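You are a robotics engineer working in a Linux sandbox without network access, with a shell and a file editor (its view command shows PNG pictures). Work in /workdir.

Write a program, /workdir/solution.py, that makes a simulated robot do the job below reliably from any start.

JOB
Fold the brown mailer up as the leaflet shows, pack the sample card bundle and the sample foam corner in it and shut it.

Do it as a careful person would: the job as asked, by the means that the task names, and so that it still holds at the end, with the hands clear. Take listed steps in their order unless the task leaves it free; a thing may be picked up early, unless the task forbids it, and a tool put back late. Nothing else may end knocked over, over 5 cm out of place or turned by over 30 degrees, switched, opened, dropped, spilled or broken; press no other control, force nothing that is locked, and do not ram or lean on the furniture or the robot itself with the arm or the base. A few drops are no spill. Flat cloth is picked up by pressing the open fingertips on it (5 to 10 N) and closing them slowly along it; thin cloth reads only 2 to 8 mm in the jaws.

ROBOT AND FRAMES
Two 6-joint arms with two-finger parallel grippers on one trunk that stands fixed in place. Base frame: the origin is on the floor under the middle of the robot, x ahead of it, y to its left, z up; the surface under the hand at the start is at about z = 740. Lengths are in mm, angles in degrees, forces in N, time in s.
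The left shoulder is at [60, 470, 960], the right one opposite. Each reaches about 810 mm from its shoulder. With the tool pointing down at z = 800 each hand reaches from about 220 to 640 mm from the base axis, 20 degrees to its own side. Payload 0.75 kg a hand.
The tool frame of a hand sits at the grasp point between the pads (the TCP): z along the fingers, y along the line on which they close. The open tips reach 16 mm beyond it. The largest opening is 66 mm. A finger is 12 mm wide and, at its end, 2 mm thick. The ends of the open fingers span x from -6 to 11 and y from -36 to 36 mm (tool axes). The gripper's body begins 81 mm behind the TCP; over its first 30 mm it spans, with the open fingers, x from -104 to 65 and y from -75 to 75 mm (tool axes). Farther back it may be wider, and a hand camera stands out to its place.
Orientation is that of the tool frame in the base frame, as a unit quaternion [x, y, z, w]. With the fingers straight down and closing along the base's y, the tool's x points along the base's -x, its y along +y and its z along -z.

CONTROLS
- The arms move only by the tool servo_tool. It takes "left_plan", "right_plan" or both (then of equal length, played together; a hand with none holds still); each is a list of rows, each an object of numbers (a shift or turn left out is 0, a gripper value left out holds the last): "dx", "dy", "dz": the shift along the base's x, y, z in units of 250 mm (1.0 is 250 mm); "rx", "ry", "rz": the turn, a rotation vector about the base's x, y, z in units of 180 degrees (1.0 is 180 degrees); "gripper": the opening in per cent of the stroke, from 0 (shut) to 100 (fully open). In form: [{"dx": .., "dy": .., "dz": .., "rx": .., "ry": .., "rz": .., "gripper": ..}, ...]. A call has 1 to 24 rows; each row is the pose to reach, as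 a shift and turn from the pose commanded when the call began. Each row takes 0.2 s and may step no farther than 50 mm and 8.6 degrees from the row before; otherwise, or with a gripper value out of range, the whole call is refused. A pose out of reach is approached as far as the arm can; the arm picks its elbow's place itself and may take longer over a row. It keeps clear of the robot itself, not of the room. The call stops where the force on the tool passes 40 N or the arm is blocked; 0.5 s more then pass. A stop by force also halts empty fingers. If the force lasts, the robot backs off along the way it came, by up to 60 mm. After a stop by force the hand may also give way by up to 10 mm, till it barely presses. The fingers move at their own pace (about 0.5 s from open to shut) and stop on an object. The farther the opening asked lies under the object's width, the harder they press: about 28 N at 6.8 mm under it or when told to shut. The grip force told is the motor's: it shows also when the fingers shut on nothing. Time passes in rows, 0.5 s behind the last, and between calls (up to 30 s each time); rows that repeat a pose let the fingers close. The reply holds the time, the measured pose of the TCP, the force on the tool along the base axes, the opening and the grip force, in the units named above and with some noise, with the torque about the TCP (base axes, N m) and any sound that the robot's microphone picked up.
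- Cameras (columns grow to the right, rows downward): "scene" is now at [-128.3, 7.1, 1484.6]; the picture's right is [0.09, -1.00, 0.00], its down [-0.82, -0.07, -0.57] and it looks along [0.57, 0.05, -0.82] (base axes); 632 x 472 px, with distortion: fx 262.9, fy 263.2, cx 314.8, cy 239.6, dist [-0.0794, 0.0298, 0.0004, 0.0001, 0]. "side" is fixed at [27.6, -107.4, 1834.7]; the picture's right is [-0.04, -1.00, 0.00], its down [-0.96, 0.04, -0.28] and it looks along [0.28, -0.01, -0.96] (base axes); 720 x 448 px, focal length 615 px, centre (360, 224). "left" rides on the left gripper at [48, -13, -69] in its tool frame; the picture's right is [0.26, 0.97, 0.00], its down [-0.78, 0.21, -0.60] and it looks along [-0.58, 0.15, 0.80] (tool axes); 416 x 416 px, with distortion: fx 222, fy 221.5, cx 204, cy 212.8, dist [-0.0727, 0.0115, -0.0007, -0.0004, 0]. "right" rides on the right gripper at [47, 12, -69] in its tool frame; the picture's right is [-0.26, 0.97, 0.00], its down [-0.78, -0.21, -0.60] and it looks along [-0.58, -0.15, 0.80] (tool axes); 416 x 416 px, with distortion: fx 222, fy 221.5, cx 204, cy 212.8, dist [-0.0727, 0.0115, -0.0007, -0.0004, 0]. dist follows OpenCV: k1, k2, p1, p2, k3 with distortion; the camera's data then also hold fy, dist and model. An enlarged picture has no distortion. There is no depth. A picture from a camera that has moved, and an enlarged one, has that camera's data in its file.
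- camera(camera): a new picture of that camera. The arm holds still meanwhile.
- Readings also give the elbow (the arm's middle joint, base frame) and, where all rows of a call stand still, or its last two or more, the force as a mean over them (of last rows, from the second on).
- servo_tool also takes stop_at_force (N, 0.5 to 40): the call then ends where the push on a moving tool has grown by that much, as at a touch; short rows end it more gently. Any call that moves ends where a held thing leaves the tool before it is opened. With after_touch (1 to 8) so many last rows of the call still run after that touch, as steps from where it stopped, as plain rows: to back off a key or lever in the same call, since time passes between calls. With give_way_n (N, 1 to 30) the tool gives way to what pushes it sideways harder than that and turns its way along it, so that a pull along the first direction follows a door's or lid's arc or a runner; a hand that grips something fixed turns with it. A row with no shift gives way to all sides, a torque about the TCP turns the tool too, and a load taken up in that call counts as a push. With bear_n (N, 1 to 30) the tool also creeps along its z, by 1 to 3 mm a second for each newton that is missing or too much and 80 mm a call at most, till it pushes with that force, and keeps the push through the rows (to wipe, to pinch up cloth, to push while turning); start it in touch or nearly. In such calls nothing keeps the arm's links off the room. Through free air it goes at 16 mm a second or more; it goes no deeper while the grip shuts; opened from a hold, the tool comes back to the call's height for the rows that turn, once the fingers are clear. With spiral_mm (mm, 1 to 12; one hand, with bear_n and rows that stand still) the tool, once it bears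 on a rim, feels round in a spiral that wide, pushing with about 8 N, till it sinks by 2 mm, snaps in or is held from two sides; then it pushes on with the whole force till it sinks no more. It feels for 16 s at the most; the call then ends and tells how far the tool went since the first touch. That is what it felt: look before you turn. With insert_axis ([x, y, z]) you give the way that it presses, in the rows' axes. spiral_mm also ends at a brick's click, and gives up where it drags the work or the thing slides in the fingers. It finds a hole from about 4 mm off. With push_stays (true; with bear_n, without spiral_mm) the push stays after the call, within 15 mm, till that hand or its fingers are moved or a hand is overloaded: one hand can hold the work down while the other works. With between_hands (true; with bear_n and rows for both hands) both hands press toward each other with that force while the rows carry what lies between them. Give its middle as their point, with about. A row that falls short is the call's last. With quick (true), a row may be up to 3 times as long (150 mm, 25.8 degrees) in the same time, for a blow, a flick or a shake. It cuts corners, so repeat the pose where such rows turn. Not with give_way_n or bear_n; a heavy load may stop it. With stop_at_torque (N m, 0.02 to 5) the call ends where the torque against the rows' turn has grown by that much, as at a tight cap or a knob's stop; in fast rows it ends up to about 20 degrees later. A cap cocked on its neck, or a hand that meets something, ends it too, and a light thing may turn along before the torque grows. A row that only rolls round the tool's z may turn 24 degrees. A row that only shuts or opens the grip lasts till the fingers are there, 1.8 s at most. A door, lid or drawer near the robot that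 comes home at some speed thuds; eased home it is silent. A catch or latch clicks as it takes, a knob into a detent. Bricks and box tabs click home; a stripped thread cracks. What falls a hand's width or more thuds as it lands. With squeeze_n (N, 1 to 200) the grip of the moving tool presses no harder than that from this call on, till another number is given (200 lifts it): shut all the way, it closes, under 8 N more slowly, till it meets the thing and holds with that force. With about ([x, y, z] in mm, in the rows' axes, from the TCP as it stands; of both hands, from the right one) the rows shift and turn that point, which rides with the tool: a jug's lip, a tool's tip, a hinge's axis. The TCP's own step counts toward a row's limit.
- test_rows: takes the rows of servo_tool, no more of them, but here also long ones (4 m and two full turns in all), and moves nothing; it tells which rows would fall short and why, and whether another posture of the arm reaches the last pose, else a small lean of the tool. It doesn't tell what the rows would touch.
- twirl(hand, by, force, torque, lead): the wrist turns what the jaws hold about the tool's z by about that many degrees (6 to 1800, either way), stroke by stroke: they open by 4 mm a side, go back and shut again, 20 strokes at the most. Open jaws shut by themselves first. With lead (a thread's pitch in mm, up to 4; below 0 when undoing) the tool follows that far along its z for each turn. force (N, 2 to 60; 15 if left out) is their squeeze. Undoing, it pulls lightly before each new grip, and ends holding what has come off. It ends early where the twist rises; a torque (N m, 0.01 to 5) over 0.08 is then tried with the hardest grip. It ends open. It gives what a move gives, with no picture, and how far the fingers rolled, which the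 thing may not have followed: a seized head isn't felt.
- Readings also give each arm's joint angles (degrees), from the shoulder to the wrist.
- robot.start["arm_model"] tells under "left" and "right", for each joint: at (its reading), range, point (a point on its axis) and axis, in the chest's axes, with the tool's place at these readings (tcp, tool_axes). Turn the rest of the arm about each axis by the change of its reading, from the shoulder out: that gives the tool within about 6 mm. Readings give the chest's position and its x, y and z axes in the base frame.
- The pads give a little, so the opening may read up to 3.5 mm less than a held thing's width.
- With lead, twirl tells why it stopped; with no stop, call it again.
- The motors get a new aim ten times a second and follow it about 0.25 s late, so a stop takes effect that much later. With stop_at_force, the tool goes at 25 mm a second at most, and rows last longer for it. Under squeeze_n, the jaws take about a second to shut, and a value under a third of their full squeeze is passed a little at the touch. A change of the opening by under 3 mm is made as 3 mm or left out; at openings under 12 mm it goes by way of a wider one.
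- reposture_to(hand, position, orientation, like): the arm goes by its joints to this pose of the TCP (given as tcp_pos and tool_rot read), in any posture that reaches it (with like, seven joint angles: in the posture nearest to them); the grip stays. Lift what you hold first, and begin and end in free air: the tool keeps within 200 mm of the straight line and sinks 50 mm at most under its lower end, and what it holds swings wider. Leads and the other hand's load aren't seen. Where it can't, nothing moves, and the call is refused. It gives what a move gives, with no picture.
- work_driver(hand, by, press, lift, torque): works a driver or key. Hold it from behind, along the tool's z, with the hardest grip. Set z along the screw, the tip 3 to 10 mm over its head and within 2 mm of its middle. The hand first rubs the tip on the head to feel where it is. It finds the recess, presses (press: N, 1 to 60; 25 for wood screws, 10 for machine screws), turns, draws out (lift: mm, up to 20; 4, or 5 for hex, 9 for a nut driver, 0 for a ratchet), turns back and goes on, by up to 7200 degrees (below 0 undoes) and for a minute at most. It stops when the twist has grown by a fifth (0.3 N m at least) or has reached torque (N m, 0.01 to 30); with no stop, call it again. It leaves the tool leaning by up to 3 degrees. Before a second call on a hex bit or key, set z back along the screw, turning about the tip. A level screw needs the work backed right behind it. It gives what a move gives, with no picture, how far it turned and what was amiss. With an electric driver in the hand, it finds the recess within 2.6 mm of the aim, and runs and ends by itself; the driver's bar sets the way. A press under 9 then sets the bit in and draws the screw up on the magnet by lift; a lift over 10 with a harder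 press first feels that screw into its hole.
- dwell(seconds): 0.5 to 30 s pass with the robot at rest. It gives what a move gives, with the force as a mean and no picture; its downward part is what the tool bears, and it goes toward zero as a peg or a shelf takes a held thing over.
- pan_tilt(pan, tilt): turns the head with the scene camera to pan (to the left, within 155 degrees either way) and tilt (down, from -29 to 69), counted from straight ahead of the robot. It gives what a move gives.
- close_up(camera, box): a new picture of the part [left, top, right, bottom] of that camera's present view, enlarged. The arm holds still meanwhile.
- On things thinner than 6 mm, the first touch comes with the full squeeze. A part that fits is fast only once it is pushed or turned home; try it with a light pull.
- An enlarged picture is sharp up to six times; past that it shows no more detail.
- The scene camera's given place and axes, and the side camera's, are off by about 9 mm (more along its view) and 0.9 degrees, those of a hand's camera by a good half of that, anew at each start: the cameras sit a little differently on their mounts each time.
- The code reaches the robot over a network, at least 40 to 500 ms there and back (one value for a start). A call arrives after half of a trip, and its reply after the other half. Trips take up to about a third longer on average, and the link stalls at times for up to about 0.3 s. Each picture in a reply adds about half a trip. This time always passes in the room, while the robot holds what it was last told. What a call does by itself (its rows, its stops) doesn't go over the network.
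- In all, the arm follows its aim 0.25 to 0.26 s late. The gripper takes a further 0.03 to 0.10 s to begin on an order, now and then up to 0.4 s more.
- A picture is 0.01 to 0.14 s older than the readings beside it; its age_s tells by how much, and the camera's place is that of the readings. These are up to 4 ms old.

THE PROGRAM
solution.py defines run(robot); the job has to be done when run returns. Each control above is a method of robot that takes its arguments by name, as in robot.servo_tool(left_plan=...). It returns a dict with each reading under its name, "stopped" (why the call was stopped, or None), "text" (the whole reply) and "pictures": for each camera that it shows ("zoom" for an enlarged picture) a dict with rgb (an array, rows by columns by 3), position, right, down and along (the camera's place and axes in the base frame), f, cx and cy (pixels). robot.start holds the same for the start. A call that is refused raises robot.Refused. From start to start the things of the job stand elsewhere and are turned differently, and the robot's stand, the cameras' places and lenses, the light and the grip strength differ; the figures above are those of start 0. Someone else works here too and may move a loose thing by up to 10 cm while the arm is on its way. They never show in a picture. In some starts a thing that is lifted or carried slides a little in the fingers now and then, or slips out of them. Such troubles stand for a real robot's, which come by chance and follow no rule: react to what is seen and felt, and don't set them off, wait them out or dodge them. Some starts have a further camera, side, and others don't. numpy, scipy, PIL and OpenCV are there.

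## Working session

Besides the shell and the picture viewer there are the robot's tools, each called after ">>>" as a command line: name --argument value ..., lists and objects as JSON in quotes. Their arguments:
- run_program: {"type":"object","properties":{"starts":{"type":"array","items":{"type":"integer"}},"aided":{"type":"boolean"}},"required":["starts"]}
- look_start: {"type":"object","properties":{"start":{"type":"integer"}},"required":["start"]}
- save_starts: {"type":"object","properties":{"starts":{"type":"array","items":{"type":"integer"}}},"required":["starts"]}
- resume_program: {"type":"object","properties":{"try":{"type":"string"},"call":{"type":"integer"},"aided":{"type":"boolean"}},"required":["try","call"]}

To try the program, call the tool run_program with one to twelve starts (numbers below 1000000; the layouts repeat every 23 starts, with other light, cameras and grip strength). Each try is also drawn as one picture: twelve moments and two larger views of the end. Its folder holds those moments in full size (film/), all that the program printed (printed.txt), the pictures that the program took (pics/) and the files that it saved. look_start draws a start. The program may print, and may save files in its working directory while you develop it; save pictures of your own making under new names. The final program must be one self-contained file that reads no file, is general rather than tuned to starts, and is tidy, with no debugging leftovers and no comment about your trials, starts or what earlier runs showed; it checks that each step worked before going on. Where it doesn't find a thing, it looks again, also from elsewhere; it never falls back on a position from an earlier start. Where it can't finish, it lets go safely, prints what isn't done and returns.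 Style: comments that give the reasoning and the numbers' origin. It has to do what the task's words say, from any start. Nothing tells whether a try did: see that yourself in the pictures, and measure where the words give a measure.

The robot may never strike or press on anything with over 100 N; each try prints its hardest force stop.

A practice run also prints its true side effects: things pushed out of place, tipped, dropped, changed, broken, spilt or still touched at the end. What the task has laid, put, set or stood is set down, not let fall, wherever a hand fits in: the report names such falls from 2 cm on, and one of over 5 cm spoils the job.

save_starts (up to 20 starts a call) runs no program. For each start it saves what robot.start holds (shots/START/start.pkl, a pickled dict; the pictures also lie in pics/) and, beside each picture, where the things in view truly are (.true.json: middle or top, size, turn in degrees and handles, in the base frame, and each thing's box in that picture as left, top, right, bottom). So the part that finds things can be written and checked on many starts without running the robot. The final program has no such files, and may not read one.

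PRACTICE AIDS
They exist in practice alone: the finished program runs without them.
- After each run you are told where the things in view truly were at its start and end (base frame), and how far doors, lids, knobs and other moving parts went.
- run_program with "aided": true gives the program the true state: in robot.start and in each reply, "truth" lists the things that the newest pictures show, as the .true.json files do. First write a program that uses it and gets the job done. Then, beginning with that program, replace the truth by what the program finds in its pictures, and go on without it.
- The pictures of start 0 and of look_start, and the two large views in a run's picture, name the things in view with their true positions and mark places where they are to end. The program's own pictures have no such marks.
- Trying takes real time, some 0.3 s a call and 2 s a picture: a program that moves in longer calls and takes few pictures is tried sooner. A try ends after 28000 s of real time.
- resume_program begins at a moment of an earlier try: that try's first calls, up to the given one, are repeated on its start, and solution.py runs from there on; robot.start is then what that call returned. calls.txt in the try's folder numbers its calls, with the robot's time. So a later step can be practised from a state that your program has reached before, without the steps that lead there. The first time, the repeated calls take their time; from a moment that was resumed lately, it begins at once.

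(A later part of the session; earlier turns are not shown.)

```bash
cd /workdir && ls -la . src dev && wc -l src/*.py dev/*.py && cat solution.py
```

```text
.:
total 44
drwxr-xr-x  9 agent agent 4096 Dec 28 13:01 .
drwxr-xr-x 22 root  root  4096 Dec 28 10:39 ..
drwxr-xr-x  3 agent agent 4096 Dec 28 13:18 dev
-rw-r--r--  1 agent agent  492 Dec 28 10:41 mont.py
drwxr-xr-x  2 agent agent 4096 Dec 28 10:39 pics
drwxr-xr-x 43 agent agent 4096 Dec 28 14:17 runs
drwxr-xr-x 25 agent agent 4096 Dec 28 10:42 shots
-rw-r--r--  1 agent agent 1069 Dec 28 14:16 solution.py
drwxr-xr-x  2 agent agent 4096 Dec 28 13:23 src
drwxr-xr-x  3 agent agent 4096 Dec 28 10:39 start0
drwxr-xr-x  2 agent agent 4096 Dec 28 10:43 v

dev:
total 124
drwxr-xr-x 3 agent agent 4096 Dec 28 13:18 .
drwxr-xr-x 9 agent agent 4096 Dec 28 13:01 ..
drwxr-xr-x 2 agent agent 4096 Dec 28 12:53 __pycache__
-rw-r--r-- 1 agent agent  848 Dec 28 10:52 an1.py
-rw-r--r-- 1 agent agent 4286 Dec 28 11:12 base.py
-rw-r--r-- 1 agent agent 4727 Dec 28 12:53 coll.py
-rw-r--r-- 1 agent agent 5293 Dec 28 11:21 ctl.py
-rw-r--r-- 1 agent agent 6447 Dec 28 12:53 devjob.py
-rw-r--r-- 1 agent agent  189 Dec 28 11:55 dry.py
-rw-r--r-- 1 agent agent 1344 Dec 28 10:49 kin.py
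-rw-r--r-- 1 agent agent  180 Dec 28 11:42 lib.py
-rw-r--r-- 1 agent agent  503 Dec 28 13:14 mv.py
-rw-r--r-- 1 agent agent  938 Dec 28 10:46 rect.py
-rw-r--r-- 1 agent agent 4742 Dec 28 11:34 see.py
-rw-r--r-- 1 agent agent  785 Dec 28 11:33 show.py
-rw-r--r-- 1 agent agent 1019 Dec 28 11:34 t1.py
-rw-r--r-- 1 agent agent  560 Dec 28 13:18 t10.py
-rw-r--r-- 1 agent agent 1651 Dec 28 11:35 t2.py
-rw-r--r-- 1 agent agent  810 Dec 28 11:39 t3.py
-rw-r--r-- 1 agent agent 2218 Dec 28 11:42 t4.py
-rw-r--r-- 1 agent agent  954 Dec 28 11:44 t5.py
-rw-r--r-- 1 agent agent  293 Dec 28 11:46 t6.py
-rw-r--r-- 1 agent agent  746 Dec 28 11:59 t7.py
-rw-r--r-- 1 agent agent 1276 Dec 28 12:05 t8.py
-rw-r--r-- 1 agent agent  594 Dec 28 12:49 t9.py
-rw-r--r-- 1 agent agent  540 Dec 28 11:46 vis.py

src:
total 64
drwxr-xr-x 2 agent agent  4096 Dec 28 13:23 .
drwxr-xr-x 9 agent agent  4096 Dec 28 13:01 ..
-rw-r--r-- 1 agent agent  1210 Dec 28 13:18 a_geom.py
-rw-r--r-- 1 agent agent  3736 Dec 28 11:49 b_model.py
-rw-r--r-- 1 agent agent  8342 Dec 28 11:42 c_vision.py
-rw-r--r-- 1 agent agent 12255 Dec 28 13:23 d_arm.py
-rw-r--r-- 1 agent agent  2373 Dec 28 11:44 e_find.py
-rw-r--r-- 1 agent agent  7449 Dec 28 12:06 f_cell.py
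-rw-r--r-- 1 agent agent  3469 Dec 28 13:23 g_hands.py
-rw-r--r-- 1 agent agent  7716 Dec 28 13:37 h_fold.py
   51 src/a_geom.py
   79 src/b_model.py
  156 src/c_vision.py
  223 src/d_arm.py
   45 src/e_find.py
  132 src/f_cell.py
   81 src/g_hands.py
  132 src/h_fold.py
   17 dev/an1.py
   74 dev/base.py
   82 dev/coll.py
   90 dev/ctl.py
  107 dev/devjob.py
    4 dev/dry.py
   27 dev/kin.py
    3 dev/lib.py
    7 dev/mv.py
   18 dev/rect.py
   76 dev/see.py
   13 dev/show.py
   18 dev/t1.py
   12 dev/t10.py
   29 dev/t2.py
   14 dev/t3.py
   35 dev/t4.py
   18 dev/t5.py
    5 dev/t6.py
   12 dev/t7.py
   14 dev/t8.py
   12 dev/t9.py
   12 dev/vis.py
 1598 total
import sys; sys.path.insert(0,'/workdir/dev')
from devjob import *
from coll import *
def run(robot):
    j=begin(robot,Folder,'/workdir/runs/037_start12/ck_ear.pkl')
    try:
        trace(j); h='left'; s=-1; t=-1; n='left front ear'
        R = aim([-s * 0.78, 0, -1], [0, 0, -1])
        def at(angle,up=0,r=124):
            return j.way(j.mailer.but({n:angle,'front':68}).on(n,s*r,t*72)+up*UP, R, 0)
        def st(tag):
            j.close_up(j.mailer.world(np.array([[-150,-100,0],[-20,20,60]]))); f=tfolds(j.robot.truth); print(tag,'%.1f'%f.get(n,0),'(%.0f F%.0f)'%(f.get('front',0),np.linalg.norm(j.arm[h].force)),end='; ')
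        j.swing(left=at(15,90)); j.go(h,at(15))
        for last,hold in ((112,0),(112,0),(112,0),(112,1),(112,4),(112,10),(125,0),(140,0),(155,0)):
            j.touch(h,*[at(a) for a in np.linspace(45,last,7)],step=9); st('push%d'%last)
            for k in range(hold): j.wait(30)
            if hold: st('held%d'%hold)
            j.touch(h,*[at(a) for a in np.linspace(last,30,6)],step=15); st('rest'); print()
    finally: end(j)
```

```bash
cd /workdir && cat src/a_geom.py src/b_model.py src/d_arm.py
```

```text
import re

import cv2
import numpy as np
from scipy.optimize import least_squares
from scipy.spatial.transform import Rotation

HANDS = ('left', 'right')
SIDE = {'left': -1, 'right': 1}      # sign of the mailer's X on that hand's side
OTHER = {'left': 'right', 'right': 'left'}
# All work is done in the base frame lowered onto the table top.
TABLE = np.array([0.0, 0.0, 740.0])


class Failed(Exception):
    """A step could not be done; the text says which."""


def unit(v):
    v = np.asarray(v, float)
    return v / np.linalg.norm(v)


def spin(vector):
    """Rotation matrix of a rotation vector in radians."""
    return cv2.Rodrigues(np.asarray(vector, float))[0]


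def rot(axis, degrees):
    return spin(unit(axis) * np.radians(degrees))


def turn_between(R0, R1):
    return Rotation.from_matrix(R1 @ R0.T).as_rotvec()


def yawed(degrees):
    return rot([0, 0, 1], degrees)


def aim(fingers, camera):
    """Tool orientation with the fingers along one direction and the camera side (+x) toward another."""
    z = unit(fingers)
    y = unit(np.cross(z, camera))
    return np.c_[np.cross(y, z), y, z]


def wrap(degrees, period=360):
    return (degrees + period / 2) % period - period / 2


# ---------------------------------------------------------------- the mailer
# Mailer frame: origin under the middle of the base, X along it to the right, Y toward the lid.
BOARD = 3.0
HALF_X, HALF_Y = 93.2, 56.6          # creases of the side walls and of the front and back wall


def make_panels():
    """The flat blank's panels: parent, crease and outline in mm; 'cut' lists the free edges."""
    panels = {}

    def add(name, parent, crease, outward, outline, cut):
        panels[name] = dict(parent=parent, crease=np.array([*crease, BOARD / 2]),
                            axis=np.cross([*outward, 0], [0, 0, 1.0]), outline=np.array(outline, float), cut=cut)

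    def arc(x, y, r, first, last, n):
        return [(x + r * np.cos(a), y + r * np.sin(a)) for a in np.radians(np.linspace(first, last, n))]

    add('base', None, (0, 0), (1, 0), [(-93.2, -56.6), (93.2, -56.6), (93.2, 56.6), (-93.2, 56.6)], [])
    add('front', 'base', (0, -56.6), (0, -1),
        [(-90, -56.6), (-90, -119)] + arc(0, -119, 11, 180, 0, 5) + [(90, -119), (90, -56.6)], range(1, 7))
    add('back', 'base', (0, 56.6), (0, 1), [(90, 56.6), (90, 119.5), (-90, 119.5), (-90, 56.6)], [])
    add('lid', 'back', (0, 119.5), (0, 1), [(82, 119.5), (82, 229), (-82, 229), (-82, 119.5)], [])
    add('flap', 'lid', (0, 229), (0, 1),
        [(78, 229)] + arc(58, 267, 20, 0, 90, 4) + arc(-58, 267, 20, 90, 180, 4) + [(-78, 229)], range(9))
    for hand, s in SIDE.items():
        def add_side(name, parent, x, outline, cut):
            add(f'{hand} {name}', parent, (s * x, 0), (s, 0), [(s * a, b) for a, b in outline], cut)

        add_side('outer', 'base', 93.2, [(93.2, -58), (156.3, -58), (156.3, 58), (93.2, 58)], [0, 2])
        add_side('top', f'{hand} outer', 156.3, [(156.3, -54), (163.1, -54), (163.1, 54), (156.3, 54)], [])
        add_side('inner', f'{hand} top', 163.1,
                 [(163.1, -54)] + [(225.4, y) for y in (-51, -42, -18, 18, 42, 51)] + [(163.1, 54)], [0, 1, 3, 5, 6])
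        for t, wall in ((-1, 'front'), (1, 'back')):
            add_side(f'{wall} ear', wall, 90,
                     [(90, t * 59.5), (143, t * 59.5), (143, t * 101), (118, t * 115), (90, t * 117)], range(4))
        add_side('wing', 'lid', 82,
                 [(82, 121.5), (100, 126), (116, 136), (129, 151), (137, 168), (137, 203), (82, 223)], range(6))
    return panels


PANELS = make_panels()


class Mailer:
    """Where the mailer lies and how far each crease is folded (degrees, inward)."""

    def __init__(self, x, y, yaw, folds=None):
        self.x, self.y, self.yaw = x, y, yaw
        self.folds = {name: 0.0 for name in PANELS if name != 'base'} | (folds or {})

    def but(self, folds=None):
        return Mailer(self.x, self.y, self.yaw, self.folds | (folds or {}))

    @property
    def axes(self):
        return yawed(self.yaw)

    def world(self, point):
        return np.asarray(point, float) @ self.axes.T + [self.x, self.y, 0]

    def local(self, point):
        return (np.asarray(point, float) - [self.x, self.y, 0]) @ self.axes

    def placed(self):
        """For each panel the rotation and shift that carry it from the flat blank into the room."""
        out = {'base': (self.axes, np.array([self.x, self.y, 0.0]))}
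        for name, fold in self.folds.items():
            panel = PANELS[name]
            R, t = out[panel['parent']]
            Q = spin(panel['axis'] * np.radians(fold))
            out[name] = (R @ Q, t + R @ (panel['crease'] - Q @ panel['crease']))
        return out

    def on(self, name, x, y):
        """Mailer-frame place of the point of a panel that lies at x, y in the flat blank."""
        R, t = self.placed()[name]
        return self.local(R @ [x, y, BOARD / 2] + t)


# ---------------------------------------------------------------- the arms
JOINTS = [0, 1, 3, 4, 5, 6]          # the third of the seven readings is a fixed joint
OPEN = 66.0
TIP = np.array([2.5, 0.0, 16.0])     # middle between the finger ends, in the tool frame
# The soft joints: degrees of give for each N m, and the usual size of three causes of lag with how much they vary:
# a constant, a sag for each N m of gravity, and friction (which at the shoulder grows with the load).
GIVE = np.radians([0.75, 0.26, 0.27, 0.7, 0.55, 0.7])
USUAL_LAG = np.radians([[0, 0, 0.25], [0.35, 0.09, 0.6], [0, 0.19, 0.55], [0, 0.4, 0.23], [0, 0.3, 0.25], [0, 0, 0.38]])
LAG_SPREAD = np.radians([0.3, 0.05, 0.12])
LAG_NOISE = np.radians(0.25)


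class Way:
    """A pose of the TCP to pass through, the opening (None keeps it) and the force to exert there."""

    def __init__(self, p, R, opening=None, push=(0, 0, 0)):
        self.p, self.R, self.opening, self.push = np.asarray(p, float), R, opening, np.asarray(push, float)


class Arm:
    """One arm's kinematics, the errors of its readings, and how its soft joints lag behind their command."""

    def __init__(self, hand, start):
        model, chest = start['arm_model'][hand], np.array(start['chest position']) - TABLE
        self.hand = hand
        self.rest = np.radians(np.array(model['at'])[JOINTS])
        self.limits = np.radians(np.array(model['range'])[JOINTS])
        self.points = np.array(model['point'])[JOINTS] + chest
        self.axes = np.array([unit(a) for a in np.array(model['axis'])[JOINTS]])
        self.tcp = np.array(model['tcp']) + chest
        self.tool = Rotation.from_matrix(np.array(model['tool_axes']).T).as_matrix()
        self.errors = np.zeros(18)       # joint zeros; shift and turn of the arm's foot; the same of its camera
        self.lag_terms, self.lag_doubt = USUAL_LAG.copy(), np.array([np.diag(LAG_SPREAD ** 2)] * 6)
        self.read(start)
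        self.wanted, self.command, self.heading = self.q, self.q, np.zeros(6)
        self.opening, self.push = OPEN, np.zeros(3)
        self.trim = np.zeros(3)          # a local correction of the aim

    def read(self, reply):
        self.q = np.radians(np.array(reply[self.hand + '_joint angles'])[JOINTS])
        self.force = np.array(reply[self.hand + '_force'])
        self.width = reply[self.hand + '_gripper_width']

    def chain(self, q):
        """TCP, tool axes, joint places and joint axes as the robot itself reckons them."""
        R, t, points, axes = np.eye(3), np.zeros(3), [], []
        for point, axis, angle in zip(self.points, self.axes, q - self.rest):
            points.append(R @ point + t)
            axes.append(R @ axis)
            Q = spin(axis * angle)
            R, t = R @ Q, t + R @ (point - Q @ point)
        return R @ self.tcp + t, R @ self.tool, np.array(points), np.array(axes)

    def pose(self, q=None, errors=None):
        """The true TCP and tool axes at these joint readings."""
        errors = self.errors if errors is None else errors
        p, R = self.chain((self.q if q is None else q) + errors[:6])[:2]
        Q = spin(errors[9:12])
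        return self.points[1] + errors[6:9] + Q @ (p - self.points[1]), Q @ R

    def solve(self, p, R, q, limited=True):
        """Joint readings near q for a true pose, or None where it is out of reach."""
        for _ in range(40):
            p1, R1 = self.pose(q)
            miss = np.r_[p - p1, 200 * turn_between(R1, R)]      # 200 mm: from the wrist to the TCP
            if np.abs(miss).max() < 0.05:
                return q if not limited or ((q > self.limits[:, 0]) & (q < self.limits[:, 1])).all() else None
            tcp, _, points, axes = self.chain(q + self.errors[:6])
            J = np.r_[np.cross(axes, tcp - points).T, 200 * axes.T]
            step = np.linalg.solve(J.T @ J + 4 * np.eye(6), J.T @ miss)
            q = q + step * min(1, 0.4 / np.abs(step).max())
        return None

    def posture(self, p, R):
        """The one posture used for a pose: elbow up and wrist bent downward, so no move crosses a straight wrist."""
        away = p - self.points[0]
        waist = np.arctan2(away[1], away[0]) * np.sign(self.axes[0, 2])
        q = self.solve(p, R, np.r_[waist, np.radians([10, 100, 0, 70, 0])], limited=False)
        if q is None:
            return None
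        if wrap(q[4], 2 * np.pi) < 0:
            q = q * [1, 1, 1, 1, -1, 1] + [0, 0, 0, np.pi, 0, np.pi]
        return self.solve(p, R, wrap(q, 2 * np.pi))

    def load(self, q):
        """Gravity's torque on the joints, from rough link masses (kg); only its change with posture matters."""
        p, R, points, axes = self.chain(q)
        masses = ((0.8, 1, 0.3 * points[1] + 0.7 * points[2]), (0.55, 2, 0.4 * points[2] + 0.6 * points[3]),
                  (0.4, 3, 0.4 * points[3] + 0.6 * points[4]), (0.85, 5, p - 110 * R[:, 2]))
        torque = np.zeros(6)
        for mass, last, centre in masses:
            torque[:last + 1] += mass * (axes * np.cross(centre - points, [0, 0, -0.00981])).sum(1)[:last + 1]
        return torque

    def lag_causes(self, q, heading):
        load = self.load(q)
        return np.c_[np.ones(6), load, -heading * np.array([1, 0.08 + 0.142 * abs(load[1]), 1, 1, 1, 1])]

    def lag(self, q, heading):
        """Reading minus command in free air, for joints that last moved in the given senses."""
        return (self.lag_terms * self.lag_causes(q, heading)).sum(1)

    def learn(self, joints):
        """Refines the lag terms of these joints with the lag now read (a Kalman update)."""
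        causes, surprise = self.lag_causes(self.q, self.heading), self.q - self.command - self.lag(self.q, self.heading)
        for k in np.flatnonzero(joints):
            gain = self.lag_doubt[k] @ causes[k] / (causes[k] @ self.lag_doubt[k] @ causes[k] + LAG_NOISE ** 2)
            self.lag_terms[k] += gain * np.clip(surprise[k], -3 * LAG_NOISE, 3 * LAG_NOISE)
            self.lag_doubt[k] -= np.outer(gain, causes[k] @ self.lag_doubt[k])

    def lead(self, q, push):
        """How far the joints must be commanded beyond q for the fingertips to exert a force."""
        p, R, points, axes = self.chain(q)
        return GIVE * (np.cross(axes, p + R @ TIP - points) @ push) / 1000


def between(pose0, pose1, step, turn, least=1):
    """Evenly spaced poses after pose0 up to pose1, at most step mm and turn degrees apart."""
    (p0, R0), (p1, R1) = pose0, pose1
    v = turn_between(R0, R1)
    n = int(max(1, least, np.ceil(np.linalg.norm(p1 - p0) / step), np.ceil(np.degrees(np.linalg.norm(v)) / turn)))
    return [(p0 + (p1 - p0) * i / n, spin(v * i / n) @ R0) for i in range(1, n + 1)]


class Arms:
    """Moves both arms along true poses; each joint is commanded ahead by its sag and friction."""

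    def __init__(self, robot):
        self.robot = robot
        self.arm = {hand: Arm(hand, robot.start) for hand in HANDS}
        self.reply = robot.start

    def take(self, reply):
        self.reply = reply
        for arm in self.arm.values():
            arm.read(reply)
        return reply

    def reposture(self, hand, p, R):
        """Goes to a pose as the robot reads it; after this the command is known in absolute terms."""
        arm = self.arm[hand]
        self.take(self.robot.reposture_to(hand=hand, position=(p + TABLE).tolist(),
                                          orientation=Rotation.from_matrix(R).as_quat().tolist()))
        errors, arm.errors = arm.errors, np.zeros(18)
        arm.command, arm.wanted = arm.solve(p, R, arm.q), arm.q
        arm.errors = errors
        if arm.command is None:
            raise Failed(f'the {hand} arm does not reach its resting place')

    def rows(self, commands):
        """Rows for the first commands, as many as one call takes, and how many commands are done after each."""
        plans, done = {hand: [] for hand in commands}, []
        begin = last = {hand: self.arm[hand].chain(self.arm[hand].command)[:2] for hand in commands}
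        for i in range(max(map(len, commands.values()))):
            now = {hand: path[min(i, len(path) - 1)] for hand, path in commands.items()}
            poses = {hand: self.arm[hand].chain(q)[:2] for hand, (q, _) in now.items()}
            steps = {hand: between(last[hand], poses[hand], 49, 8.5) for hand in commands}
            count = max(map(len, steps.values()))
            if len(done) + count > 24:
                break
            for hand, (p0, R0) in begin.items():
                for p, R in steps[hand] + steps[hand][-1:] * (count - len(steps[hand])):
                    values = np.r_[(p - p0) / 250, turn_between(R0, R) / np.pi]
                    plans[hand].append(dict(zip(('dx', 'dy', 'dz', 'rx', 'ry', 'rz'), values.tolist())))
                    if now[hand][1] is not None:
                        plans[hand][-1]['gripper'] = float(100 * now[hand][1] / OPEN)
            done += [i] * (count - 1) + [i + 1]
            last = poses
        return {hand + '_plan': plan for hand, plan in plans.items()}, done

    def play(self, commands, carrying=False, **options):
        """Sends lists of (joint command, opening); returns False if the robot was stopped on the way."""
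        while True:
            plans, done = self.rows(commands)
            stopped = self.take(self.robot.servo_tool(**plans, **options))['stopped']
            row = re.search(r'row (\d+)', stopped or '')
            count = max(1, done[min(int(row[1]), len(done)) - 1] if row else done[-1])
            for hand, path in commands.items():
                arm = self.arm[hand]
                arm.command = arm.q if stopped else path[:count][-1][0]     # a stop resets the command
                arm.opening = next((g for _, g in path[:count][::-1] if g is not None), arm.opening)
            # A panel that slides along the fingers is also reported as a lost load; that is no reason to stop.
            if stopped and (carrying or 'left the tool' not in stopped):
                for hand in commands:
                    self.arm[hand].wanted, self.arm[hand].push = self.arm[hand].q, np.zeros(3)
                return False
            if count >= max(map(len, commands.values())) and not stopped:
                return True
            commands = {hand: path[count:] or path[-1:] for hand, path in commands.items()}

    def move(self, ways, step=40, turn=7, free=True, **options):
        """Moves hands through lists of Ways, in rows of step mm and turn degrees; free says that nothing is touched."""
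        commands, ends = {}, {}
        for hand, way in ways.items():
            arm, commands[hand] = self.arm[hand], []
            q, heading, push, run = arm.wanted, arm.heading, arm.push, np.zeros(6)
            last, goal = arm.pose(q), q + arm.lead(q, push)
            for point in way:
                p, next_push = point.p + arm.trim, point.push
                # A push grows by 4 N a row at most, so that the lagging arm lands softly.
                poses = between(last, (p, point.R), step, turn, np.ceil(np.abs(next_push - push).max() / 4))
                for pose, force in zip(poses, np.linspace(push, next_push, len(poses) + 1)[1:]):
                    q = arm.solve(*pose, q)
                    if q is None:
                        raise Failed(f'the {hand} arm does not reach {np.round(pose[0] + TABLE)}')
                    change = q + arm.lead(q, force) - goal
                    goal = goal + change
                    heading = np.clip(heading + change / np.radians(0.08), -1, 1)
                    run = np.where(run * change >= 0, run, 0) + change
                    commands[hand].append((goal - arm.lag(q, heading), point.opening))
                last, push = (p, point.R), next_push
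            ends[hand] = q, heading, push, run
        if not self.play(commands, **options):
            return False
        for hand, (q, heading, push, run) in ends.items():
            arm = self.arm[hand]
            arm.wanted, arm.heading, arm.push = q, heading, push
            if free and not push.any():
                # Only a joint that has run clear of its sticking range tells anything about its lag.
                arm.learn(np.abs(run) > np.radians(0.7))
        return True
```

```bash
cd /workdir && cat src/c_vision.py src/e_find.py src/f_cell.py
```

```text
# ---------------------------------------------------------------- pictures
class View:
    """A picture with its camera, and maps of how brown and how bright it is and of where the robot is."""

    def __init__(self, picture):
        self.data = picture
        self.position = picture['position'] - TABLE
        self.axes = Rotation.from_matrix(np.c_[picture['right'], picture['down'], picture['along']]).as_matrix()
        self.rgb = cv2.GaussianBlur(picture['rgb'].astype(np.float32), (0, 0), 0.7)
        self.size = np.array(self.rgb.shape[1::-1])
        self.bright = self.rgb.sum(2)
        self.brown = (self.rgb[..., 0] - self.rgb[..., 2]) / (self.bright + 60)
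        # The robot is black or dark grey; the opening spares the board's thin dark edges.
        dark = (self.bright < 130) | ((self.bright < 260) & (np.ptp(self.rgb, axis=2) < 0.04 * self.bright + 3))
        kernel = np.ones((5, 5), np.uint8)
        self.robot = cv2.dilate(cv2.morphologyEx(dark.astype(np.uint8), cv2.MORPH_OPEN, kernel), kernel).astype(np.float32)

    def moved(self, change):
        """The same picture with its camera shifted by change[:3] and turned by change[3:]."""
        return self.at(self.position + change[:3], spin(change[3:]) @ self.axes)

    def at(self, position, axes):
        view = object.__new__(View)
        view.__dict__.update(self.__dict__, position=position, axes=axes)
        return view

    def project(self, points):
        d = (np.asarray(points, float) - self.position) @ self.axes
        depth = np.maximum(d[..., 2], 0.4 * np.linalg.norm(d, axis=-1))     # keeps what is behind out of the picture
        x, y = d[..., 0] / depth, d[..., 1] / depth
        if 'dist' in self.data:
            k1, k2, p1, p2, k3 = self.data['dist']
            r2 = x * x + y * y
            gain = 1 + r2 * (k1 + r2 * (k2 + r2 * k3))
            x, y = (x * gain + 2 * p1 * x * y + p2 * (r2 + 2 * x * x),
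                    y * gain + 2 * p2 * x * y + p1 * (r2 + 2 * y * y))
        f = self.data['f']
        return np.stack([self.data['cx'] + f * x, self.data['cy'] + self.data.get('fy', f) * y], -1)

    def inside(self, pixels):
        return ((pixels > 2) & (pixels < self.size - 3)).all(-1)


def sample(image, pixels):
    pixels = pixels.astype(np.float32)
    return cv2.remap(image, pixels[..., 0], pixels[..., 1], cv2.INTER_LINEAR, borderMode=cv2.BORDER_REPLICATE)


def make_edges(spacing=4.0):
    """Points along all panel edges: panel number, place in the flat blank, outward direction, is it a cut edge."""
    rows = []
    for number, panel in enumerate(PANELS.values()):
        corners = panel['outline']
        sense = np.sign(cv2.contourArea(corners.astype(np.float32), True))
        for i, (a, b) in enumerate(zip(corners, np.roll(corners, -1, 0))):
            along, count = unit(b - a), max(1, int(np.linalg.norm(b - a) / spacing))
            for part in (np.arange(count) + 0.5) / count:
                rows.append([number, *(a + part * (b - a)), BOARD / 2, sense * along[1], -sense * along[0], 0, i in panel['cut']])
    rows = np.array(rows, float)
    return rows[:, 0].astype(int), rows[:, 1:4], rows[:, 4:7], rows[:, 7] > 0


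EDGE_PANEL, EDGE_PLACE, EDGE_OUTWARD, EDGE_CUT = make_edges()


def edge_points(mailer, eye):
    """The edge points in the room, on the face of the board that is turned to the eye, and their directions."""
    placed = list(mailer.placed().values())
    R = np.array([p[0] for p in placed])[EDGE_PANEL]
    points = np.einsum('nij,nj->ni', R, EDGE_PLACE) + np.array([p[1] for p in placed])[EDGE_PANEL]
    normal = R[:, :, 2] * np.sign(((eye - points) * R[:, :, 2]).sum(1))[:, None]
    return points + normal * BOARD / 2, np.einsum('nij,nj->ni', R, EDGE_OUTWARD), normal


def first_hit(mailer, eye, points):
    """For the rays from the eye through the points: the first panel met (or -1), and how far beyond the point."""
    rays = points - eye
    nearest, panel_hit = np.full(len(points), np.inf), np.full(len(points), -1)
    for number, (name, (R, t)) in enumerate(mailer.placed().items()):
        origin, d = (eye - t) @ R, rays @ R
        reach = (BOARD / 2 - origin[2]) / np.where(np.abs(d[:, 2]) < 1e-9, 1e-9, d[:, 2])
        x, y = (origin[:2] + reach[:, None] * d[:, :2]).T[..., None]
        a = PANELS[name]['outline']
        b = np.roll(a, -1, 0)
        crossing = ((a[:, 1] > y) != (b[:, 1] > y)) & (x < a[:, 0] + (y - a[:, 1]) * (b[:, 0] - a[:, 0]) / (b[:, 1] - a[:, 1] + 1e-9))
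        hit = (crossing.sum(1) % 2 == 1) & (reach > 0) & (reach < nearest)
        nearest[hit], panel_hit[hit] = reach[hit], number
    return panel_hit, (nearest - 1) * np.linalg.norm(rays, axis=1)


def seen_edges(view, mailer):
    """The edge points that the view should show: numbers, pixels, outward picture directions, is it the outline."""
    points, outward, normal = edge_points(mailer, view.position)
    pixels = view.project(points)
    along = view.project(points + np.cross(normal, outward)) - pixels
    across = np.c_[along[:, 1], -along[:, 0]] / (np.linalg.norm(along, axis=1, keepdims=True) + 1e-9)
    across *= np.sign(((view.project(points + outward) - pixels) * across).sum(1))[:, None]
    ray = points - view.position
    ray /= np.linalg.norm(ray, axis=1, keepdims=True)
    aside = across @ view.axes[:, :2].T
    front, depth = first_hit(mailer, view.position, points - 2 * outward)
    visible = view.inside(pixels) & ((front == EDGE_PANEL) | (depth > -3)) & (np.abs((ray * normal).sum(1)) > 0.06)
    behind = first_hit(mailer, view.position, points + 5 * aside)[0]
    chosen = np.flatnonzero(visible & (np.linalg.norm(along, axis=1) > 0.05))
    return chosen, pixels[chosen], across[chosen], behind[chosen] < 0


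def find_outline(view, pixels, across, reach):
    """Looks across the expected outline, up to reach pixels, for the step from brown to not brown."""
    steps = np.arange(-reach - 1.5, reach + 1.6, 0.5)
    line = pixels[:, None] + across[:, None] * steps[:, None]
    brown = sample(view.brown, line)
    free = (sample(view.robot, line) < 0.1) & view.inside(line)
    fall, steps = (brown[:, :-6] - brown[:, 6:]) * free[:, 3:-3], steps[3:-3]
    best = (np.minimum(fall, 0.25) * (1 - 0.3 * np.abs(steps) / reach) + 0.1 * fall).argmax(1).clip(2, len(steps) - 3)
    near = np.take_along_axis(fall, best[:, None] + np.arange(-2, 3), 1)
    weight = near.clip(0) ** 4 + 1e-12
    offset = steps[best] + 0.5 * weight @ np.arange(-2, 3) / weight.sum(1)
    found = (near[:, 2] > 0.07) & (near[:, 0] > 0) & (near[:, 4] > 0)
    return pixels + across * offset[:, None], found, free[:, len(steps) // 2 + 3]


def fit_outline(scene, spread, reaches):
    """Fits parameters so that the model's outline lies on the pictured one.

    scene(parameters) gives the view and the mailer; spread is how far each parameter may be expected to be from
    zero. Returns the parameters, their information matrix, the number of outline points that agree, and their share.
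    """
    spread = np.asarray(spread, float)
    x, prior = np.zeros(len(spread)), np.diag(spread ** -2)
    for reach in reaches:
        view, mailer = scene(x)
        chosen, pixels, across, outline = seen_edges(view, mailer)
        if outline.sum() < 10:
            return x, prior, 0, 0.0
        target, found, free = find_outline(view, pixels[outline], across[outline], reach)
        chosen, target, across = chosen[outline][found], target[found], across[outline][found]

        def misses(parameters):
            v, m = scene(parameters)
            return ((v.project(edge_points(m, v.position)[0][chosen]) - target) * across).sum(1)

        miss = misses(x)
        slope = np.stack([(misses(x + d) - miss) / d.sum() for d in np.diag(spread / 100)], 1)
        step = np.zeros(len(x))
        for k in range(5):
            # Cauchy weights with a shrinking scale: stray matches count less and less.
            scale = max(reach / (2 + 2 * k), 0.6)
            weight = 0.25 / (scale ** 2 + (miss + slope @ step) ** 2)
            information = slope.T @ (slope * weight[:, None]) + prior
            step = -np.linalg.solve(information, slope.T @ (weight * miss) + prior @ x)
        x = x + step
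    agree = int((np.abs(miss + slope @ step) < 1.5).sum())
    return x, information, agree, agree / max(free.sum(), agree, 1)


# ---------------------------------------------------------------- finding things
def table_map(view, image, xs, ys, height=0.0):
    """An image of the view laid out on a level plane: rows follow xs, columns follow ys."""
    grid = np.stack([*np.meshgrid(xs, ys, indexing='ij'), np.full((len(xs), len(ys)), height)], -1)
    pixels = view.project(grid)
    return sample(image, pixels) * (view.inside(pixels) if image.ndim == 2 else view.inside(pixels)[..., None])


def search_blank(view):
    """Coarse place of the flat blank: its shape is slid and turned over a map of brown (+1) and table (-1)."""
    cell, half = 4.0, 76
    xs, ys = np.arange(-200, 1000, cell), np.arange(-750, 750, cell)
    evidence = np.clip((view.brown - 0.02) / 0.05, -1, 1) * (1 - view.robot)
    evidence = table_map(view, evidence.astype(np.float32), xs, ys)
    evidence[(xs < 200) | (xs > 720)] = 0            # the robot's deck hides the near part; the wall is beyond
    best = (-np.inf, None)
    for yaw in range(-180, 180, 4):
        shape = np.zeros((2 * half + 1, 2 * half + 1), np.float32)
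        for panel in PANELS.values():
            corners = panel['outline'] @ yawed(yaw)[:2, :2].T / cell + half
            cv2.fillPoly(shape, [np.round(corners[:, ::-1]).astype(np.int32)], 1.0)
        _, score, _, (column, row) = cv2.minMaxLoc(cv2.matchTemplate(evidence, shape, cv2.TM_CCORR))
        if score > best[0]:
            best = (score, Mailer(xs[row + half], ys[column + half], yaw))
    return best[1]


def finger_corner(side, width):
    """The corner of a finger end that stands out farthest in the hand's picture, in the tool frame."""
    return np.array([6.5, side * (width / 2 + 0.9), 17.3])


def find_finger_corner(view, guess, side):
    """The outermost point of the black finger near the expected pixel."""
    (x, y), half = np.round(guess).astype(int), 36
    patch = cv2.resize(view.bright[y - half:y + half, x - half:x + half], None, fx=4, fy=4)
    dark = (patch < 0.45 * np.percentile(patch, [5, 75]).sum()).astype(np.uint8)
    count, labels, stats, _ = cv2.connectedComponentsWithStats(dark)
    if count < 2:
        return guess
    rows, columns = np.nonzero(labels == 1 + stats[1:, cv2.CC_STAT_AREA].argmax())
    i = (-rows - side * 0.5 * columns).argmax()
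    return (np.array([columns[i], rows[i]]) + 0.5) / 4 - 0.5 + [x - half, y - half]


# ---------------------------------------------------------------- the work cell
DOWN = aim([0, 0, -1], [-1, 0, 0])
REST = {'left': np.array([300.0, 400, 210]), 'right': np.array([300.0, -400, 210])}
# Hand poses for calibrating: lean of the fingers forward and inward, turn about the vertical, distance of the camera.
# None leans straight away from the shoulder, where the wrist would be singular.
SURVEY = ((0.0, 0.0, -20, 290), (0.5, -0.2, -50, 230), (0.3, -0.3, -100, 250), (0.0, 0.0, -90, 210), (-0.25, 0.3, -70, 280),
          (-0.3, 0.6, 10, 270), (-0.4, 0.6, 60, 230), (0.1, 0.2, 100, 260), (0.0, 0.2, 40, 220), (0.2, 0.1, -10, 240))


class Cell(Arms):
    """The arms together with the cameras and what is known of the mailer."""

    def __init__(self, robot):
        super().__init__(robot)
        self.overview = View(robot.start['pictures']['scene'])
        self.scene_error = np.zeros(6)
        self.mailer = None

    def picture(self, camera):
        return View(self.robot.camera(camera=camera)['pictures'][camera])

    def close_up(self, points):
        """An enlarged scene picture that holds the given points."""
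        pixels = self.overview.moved(self.scene_error).project(points)
        size = self.overview.size
        half = np.minimum(size / 2, size * max(((np.ptp(pixels, axis=0) / 2 + 8) / size).max(), 1 / 12))
        middle = np.clip((pixels.min(0) + pixels.max(0)) / 2, half, size - half)
        box = [int(v) for v in (*(middle - half), *(middle + half))]
        return View(self.robot.close_up(camera='scene', box=box)['pictures']['zoom']).moved(self.scene_error)

    def mailer_view(self, mailer):
        return self.close_up(edge_points(mailer, self.overview.position)[0])

    def fit_mailer(self, view, guess, folds=None, slack=10.0):
        """Fits the place, and the creases in folds (name: expected error in degrees), to a view."""
        folds = folds or {}

        def changed(x):
            return Mailer(guess.x + x[0], guess.y + x[1], guess.yaw + x[2],
                          guess.folds | {name: guess.folds[name] + d for name, d in zip(folds, x[3:])})

        scale = view.data['f'] / np.linalg.norm(view.position - guess.world([0, 0, 0]))     # pixels per mm
        reaches = [max(4, round(slack * scale * k)) for k in (2, 2, 1.2, 0.7)] + [4, 4]
        x, _, count, share = fit_outline(lambda x: (view, changed(x)), [slack, slack, slack / 3, *folds.values()], reaches)
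        return changed(x), count, share

    def find_blank(self):
        guess = search_blank(self.picture('scene').moved(self.scene_error))
        view = self.mailer_view(guess)
        blank = self.fit_mailer(view, guess)[0]
        _, _, count, share = self.fit_camera(view, blank)
        return (blank, view) if count > 120 and share > 0.6 else (None, None)

    @staticmethod
    def fit_camera(view, blank):
        return fit_outline(lambda x: (view.moved(x), blank), [12] * 3 + [0.02] * 3, (30, 30, 20, 12, 8, 5, 4))

    def survey_poses(self, hand, blank):
        """Hand poses from which the hand's camera looks at the blank."""
        s = -SIDE[hand]
        for forward, inward, yaw, distance in SURVEY:
            R = aim([forward, -s * inward, -1], yawed(s * yaw) @ [-1, 0, 0])
            target = np.array([min(blank.x + 40, 390), blank.y + s * 50, 0])
            p = target - R @ (distance * unit([-0.58, 0.15 * s, 0.8]) + [48, -13 * s, -69])
            # Stay above the deck's edge, short of the leaflet and within easy reach.
            yield np.array([np.clip(p[0], 250, 370), s * np.clip(s * p[1], -20, 400), max(p[2], 115)]), R

    def survey(self, hand, blank):
        """Pictures of the blank from many postures; each gives the true pose of the camera relative to the blank."""
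        arm, fixes, corners = self.arm[hand], [], []
        for p, R in self.survey_poses(hand, blank):
            if arm.solve(p, R, arm.wanted) is None:
                continue
            self.move({hand: [Way(p, R, OPEN)]}, step=48, turn=8)
            view = self.picture(hand)
            p, R = arm.pose()
            mount = view.at((view.position - p) @ R, R.T @ view.axes)
            corners.append([find_finger_corner(view, mount.project(finger_corner(side, arm.width)), side) for side in (-1, 1)])
            x, information, count, share = fit_outline(lambda x: (view.moved(x), blank), [20] * 3 + [0.06] * 3,
                                                       (35, 35, 30, 20, 12, 8, 5, 4))
            if count > 60 and share > 0.6:
                # Play in the joints adds about 0.5 mm and 0.1 degrees to the fit's own uncertainty.
                doubt = np.linalg.inv(information) + np.diag([0.5] * 3 + [0.002] * 3) ** 2
                fixes.append((arm.q, view.moved(x), np.linalg.cholesky(np.linalg.inv(doubt)).T))
        self.move({hand: [Way(REST[hand], DOWN, OPEN)]}, step=48, turn=8)
        return fixes, mount, np.median(corners, 0), arm.width

    def calibrate(self):
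        """Finds the errors of both arms and of the scene camera, with the flat blank as the gauge."""
        blank, view = self.find_blank()
        if blank is None:
            return False
        for arm in self.arm.values():
            arm.errors = np.zeros(18)
        surveys = {hand: self.survey(hand, blank) for hand in HANDS}
        again = self.find_blank()[0]
        if (again is None or np.hypot(again.x - blank.x, again.y - blank.y) > 2 or abs(wrap(again.yaw - blank.yaw)) > 1
                or min(len(s[0]) for s in surveys.values()) < 5):
            return False
        # Expected sizes: joint zeros, the arm's foot, the camera's mount; then the blank's place and the table's height.
        sizes = np.r_[np.radians([1, 1, 1, 2.5, 2.5, 2.5]), [4] * 3, np.radians([0.3] * 3), [4] * 3, np.radians([0.35] * 3)]
        sizes = np.r_[sizes, sizes, 20, 20, 10, 0.03]

        def misses(x):
            out, pivot, Q = [x / sizes], blank.world([0, 0, 0]), spin([0, 0, x[39]])
            for hand, errors in zip(HANDS, (x[:18], x[18:36])):
                fixes, mount, corners, width = surveys[hand]
                mount = mount.moved(errors[12:])
                out.append((mount.project([finger_corner(side, width) for side in (-1, 1)]) - corners).ravel() / 0.8)
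                for q, seen, weight in fixes:
                    p, R = self.arm[hand].pose(q, errors)
                    position = pivot + x[36:39] + Q @ (seen.position - pivot)
                    out.append(weight @ np.r_[p + R @ mount.position - position, turn_between(Q @ seen.axes, R @ mount.axes)])
            return np.concatenate(out)

        x = least_squares(misses, np.zeros(40), x_scale=sizes, loss='soft_l1', f_scale=2).x
        for hand, errors in zip(HANDS, (x[:18], x[18:36])):
            errors[8] -= x[38]
            self.arm[hand].errors, self.arm[hand].mount = errors, surveys[hand][1].moved(errors[12:])
        self.mailer = Mailer(blank.x + x[36], blank.y + x[37], blank.yaw + np.degrees(x[39]))
        change = self.fit_camera(view, self.mailer)[0]
        self.scene_error = np.r_[self.scene_error[:3] + change[:3],
                                 turn_between(np.eye(3), spin(change[3:]) @ spin(self.scene_error[3:]))]
        return True

    def prepare(self):
        for hand in HANDS:
            self.reposture(hand, REST[hand], DOWN)
        if not any(self.calibrate() for _ in range(3)):
            raise Failed('the flat mailer was not found')
```

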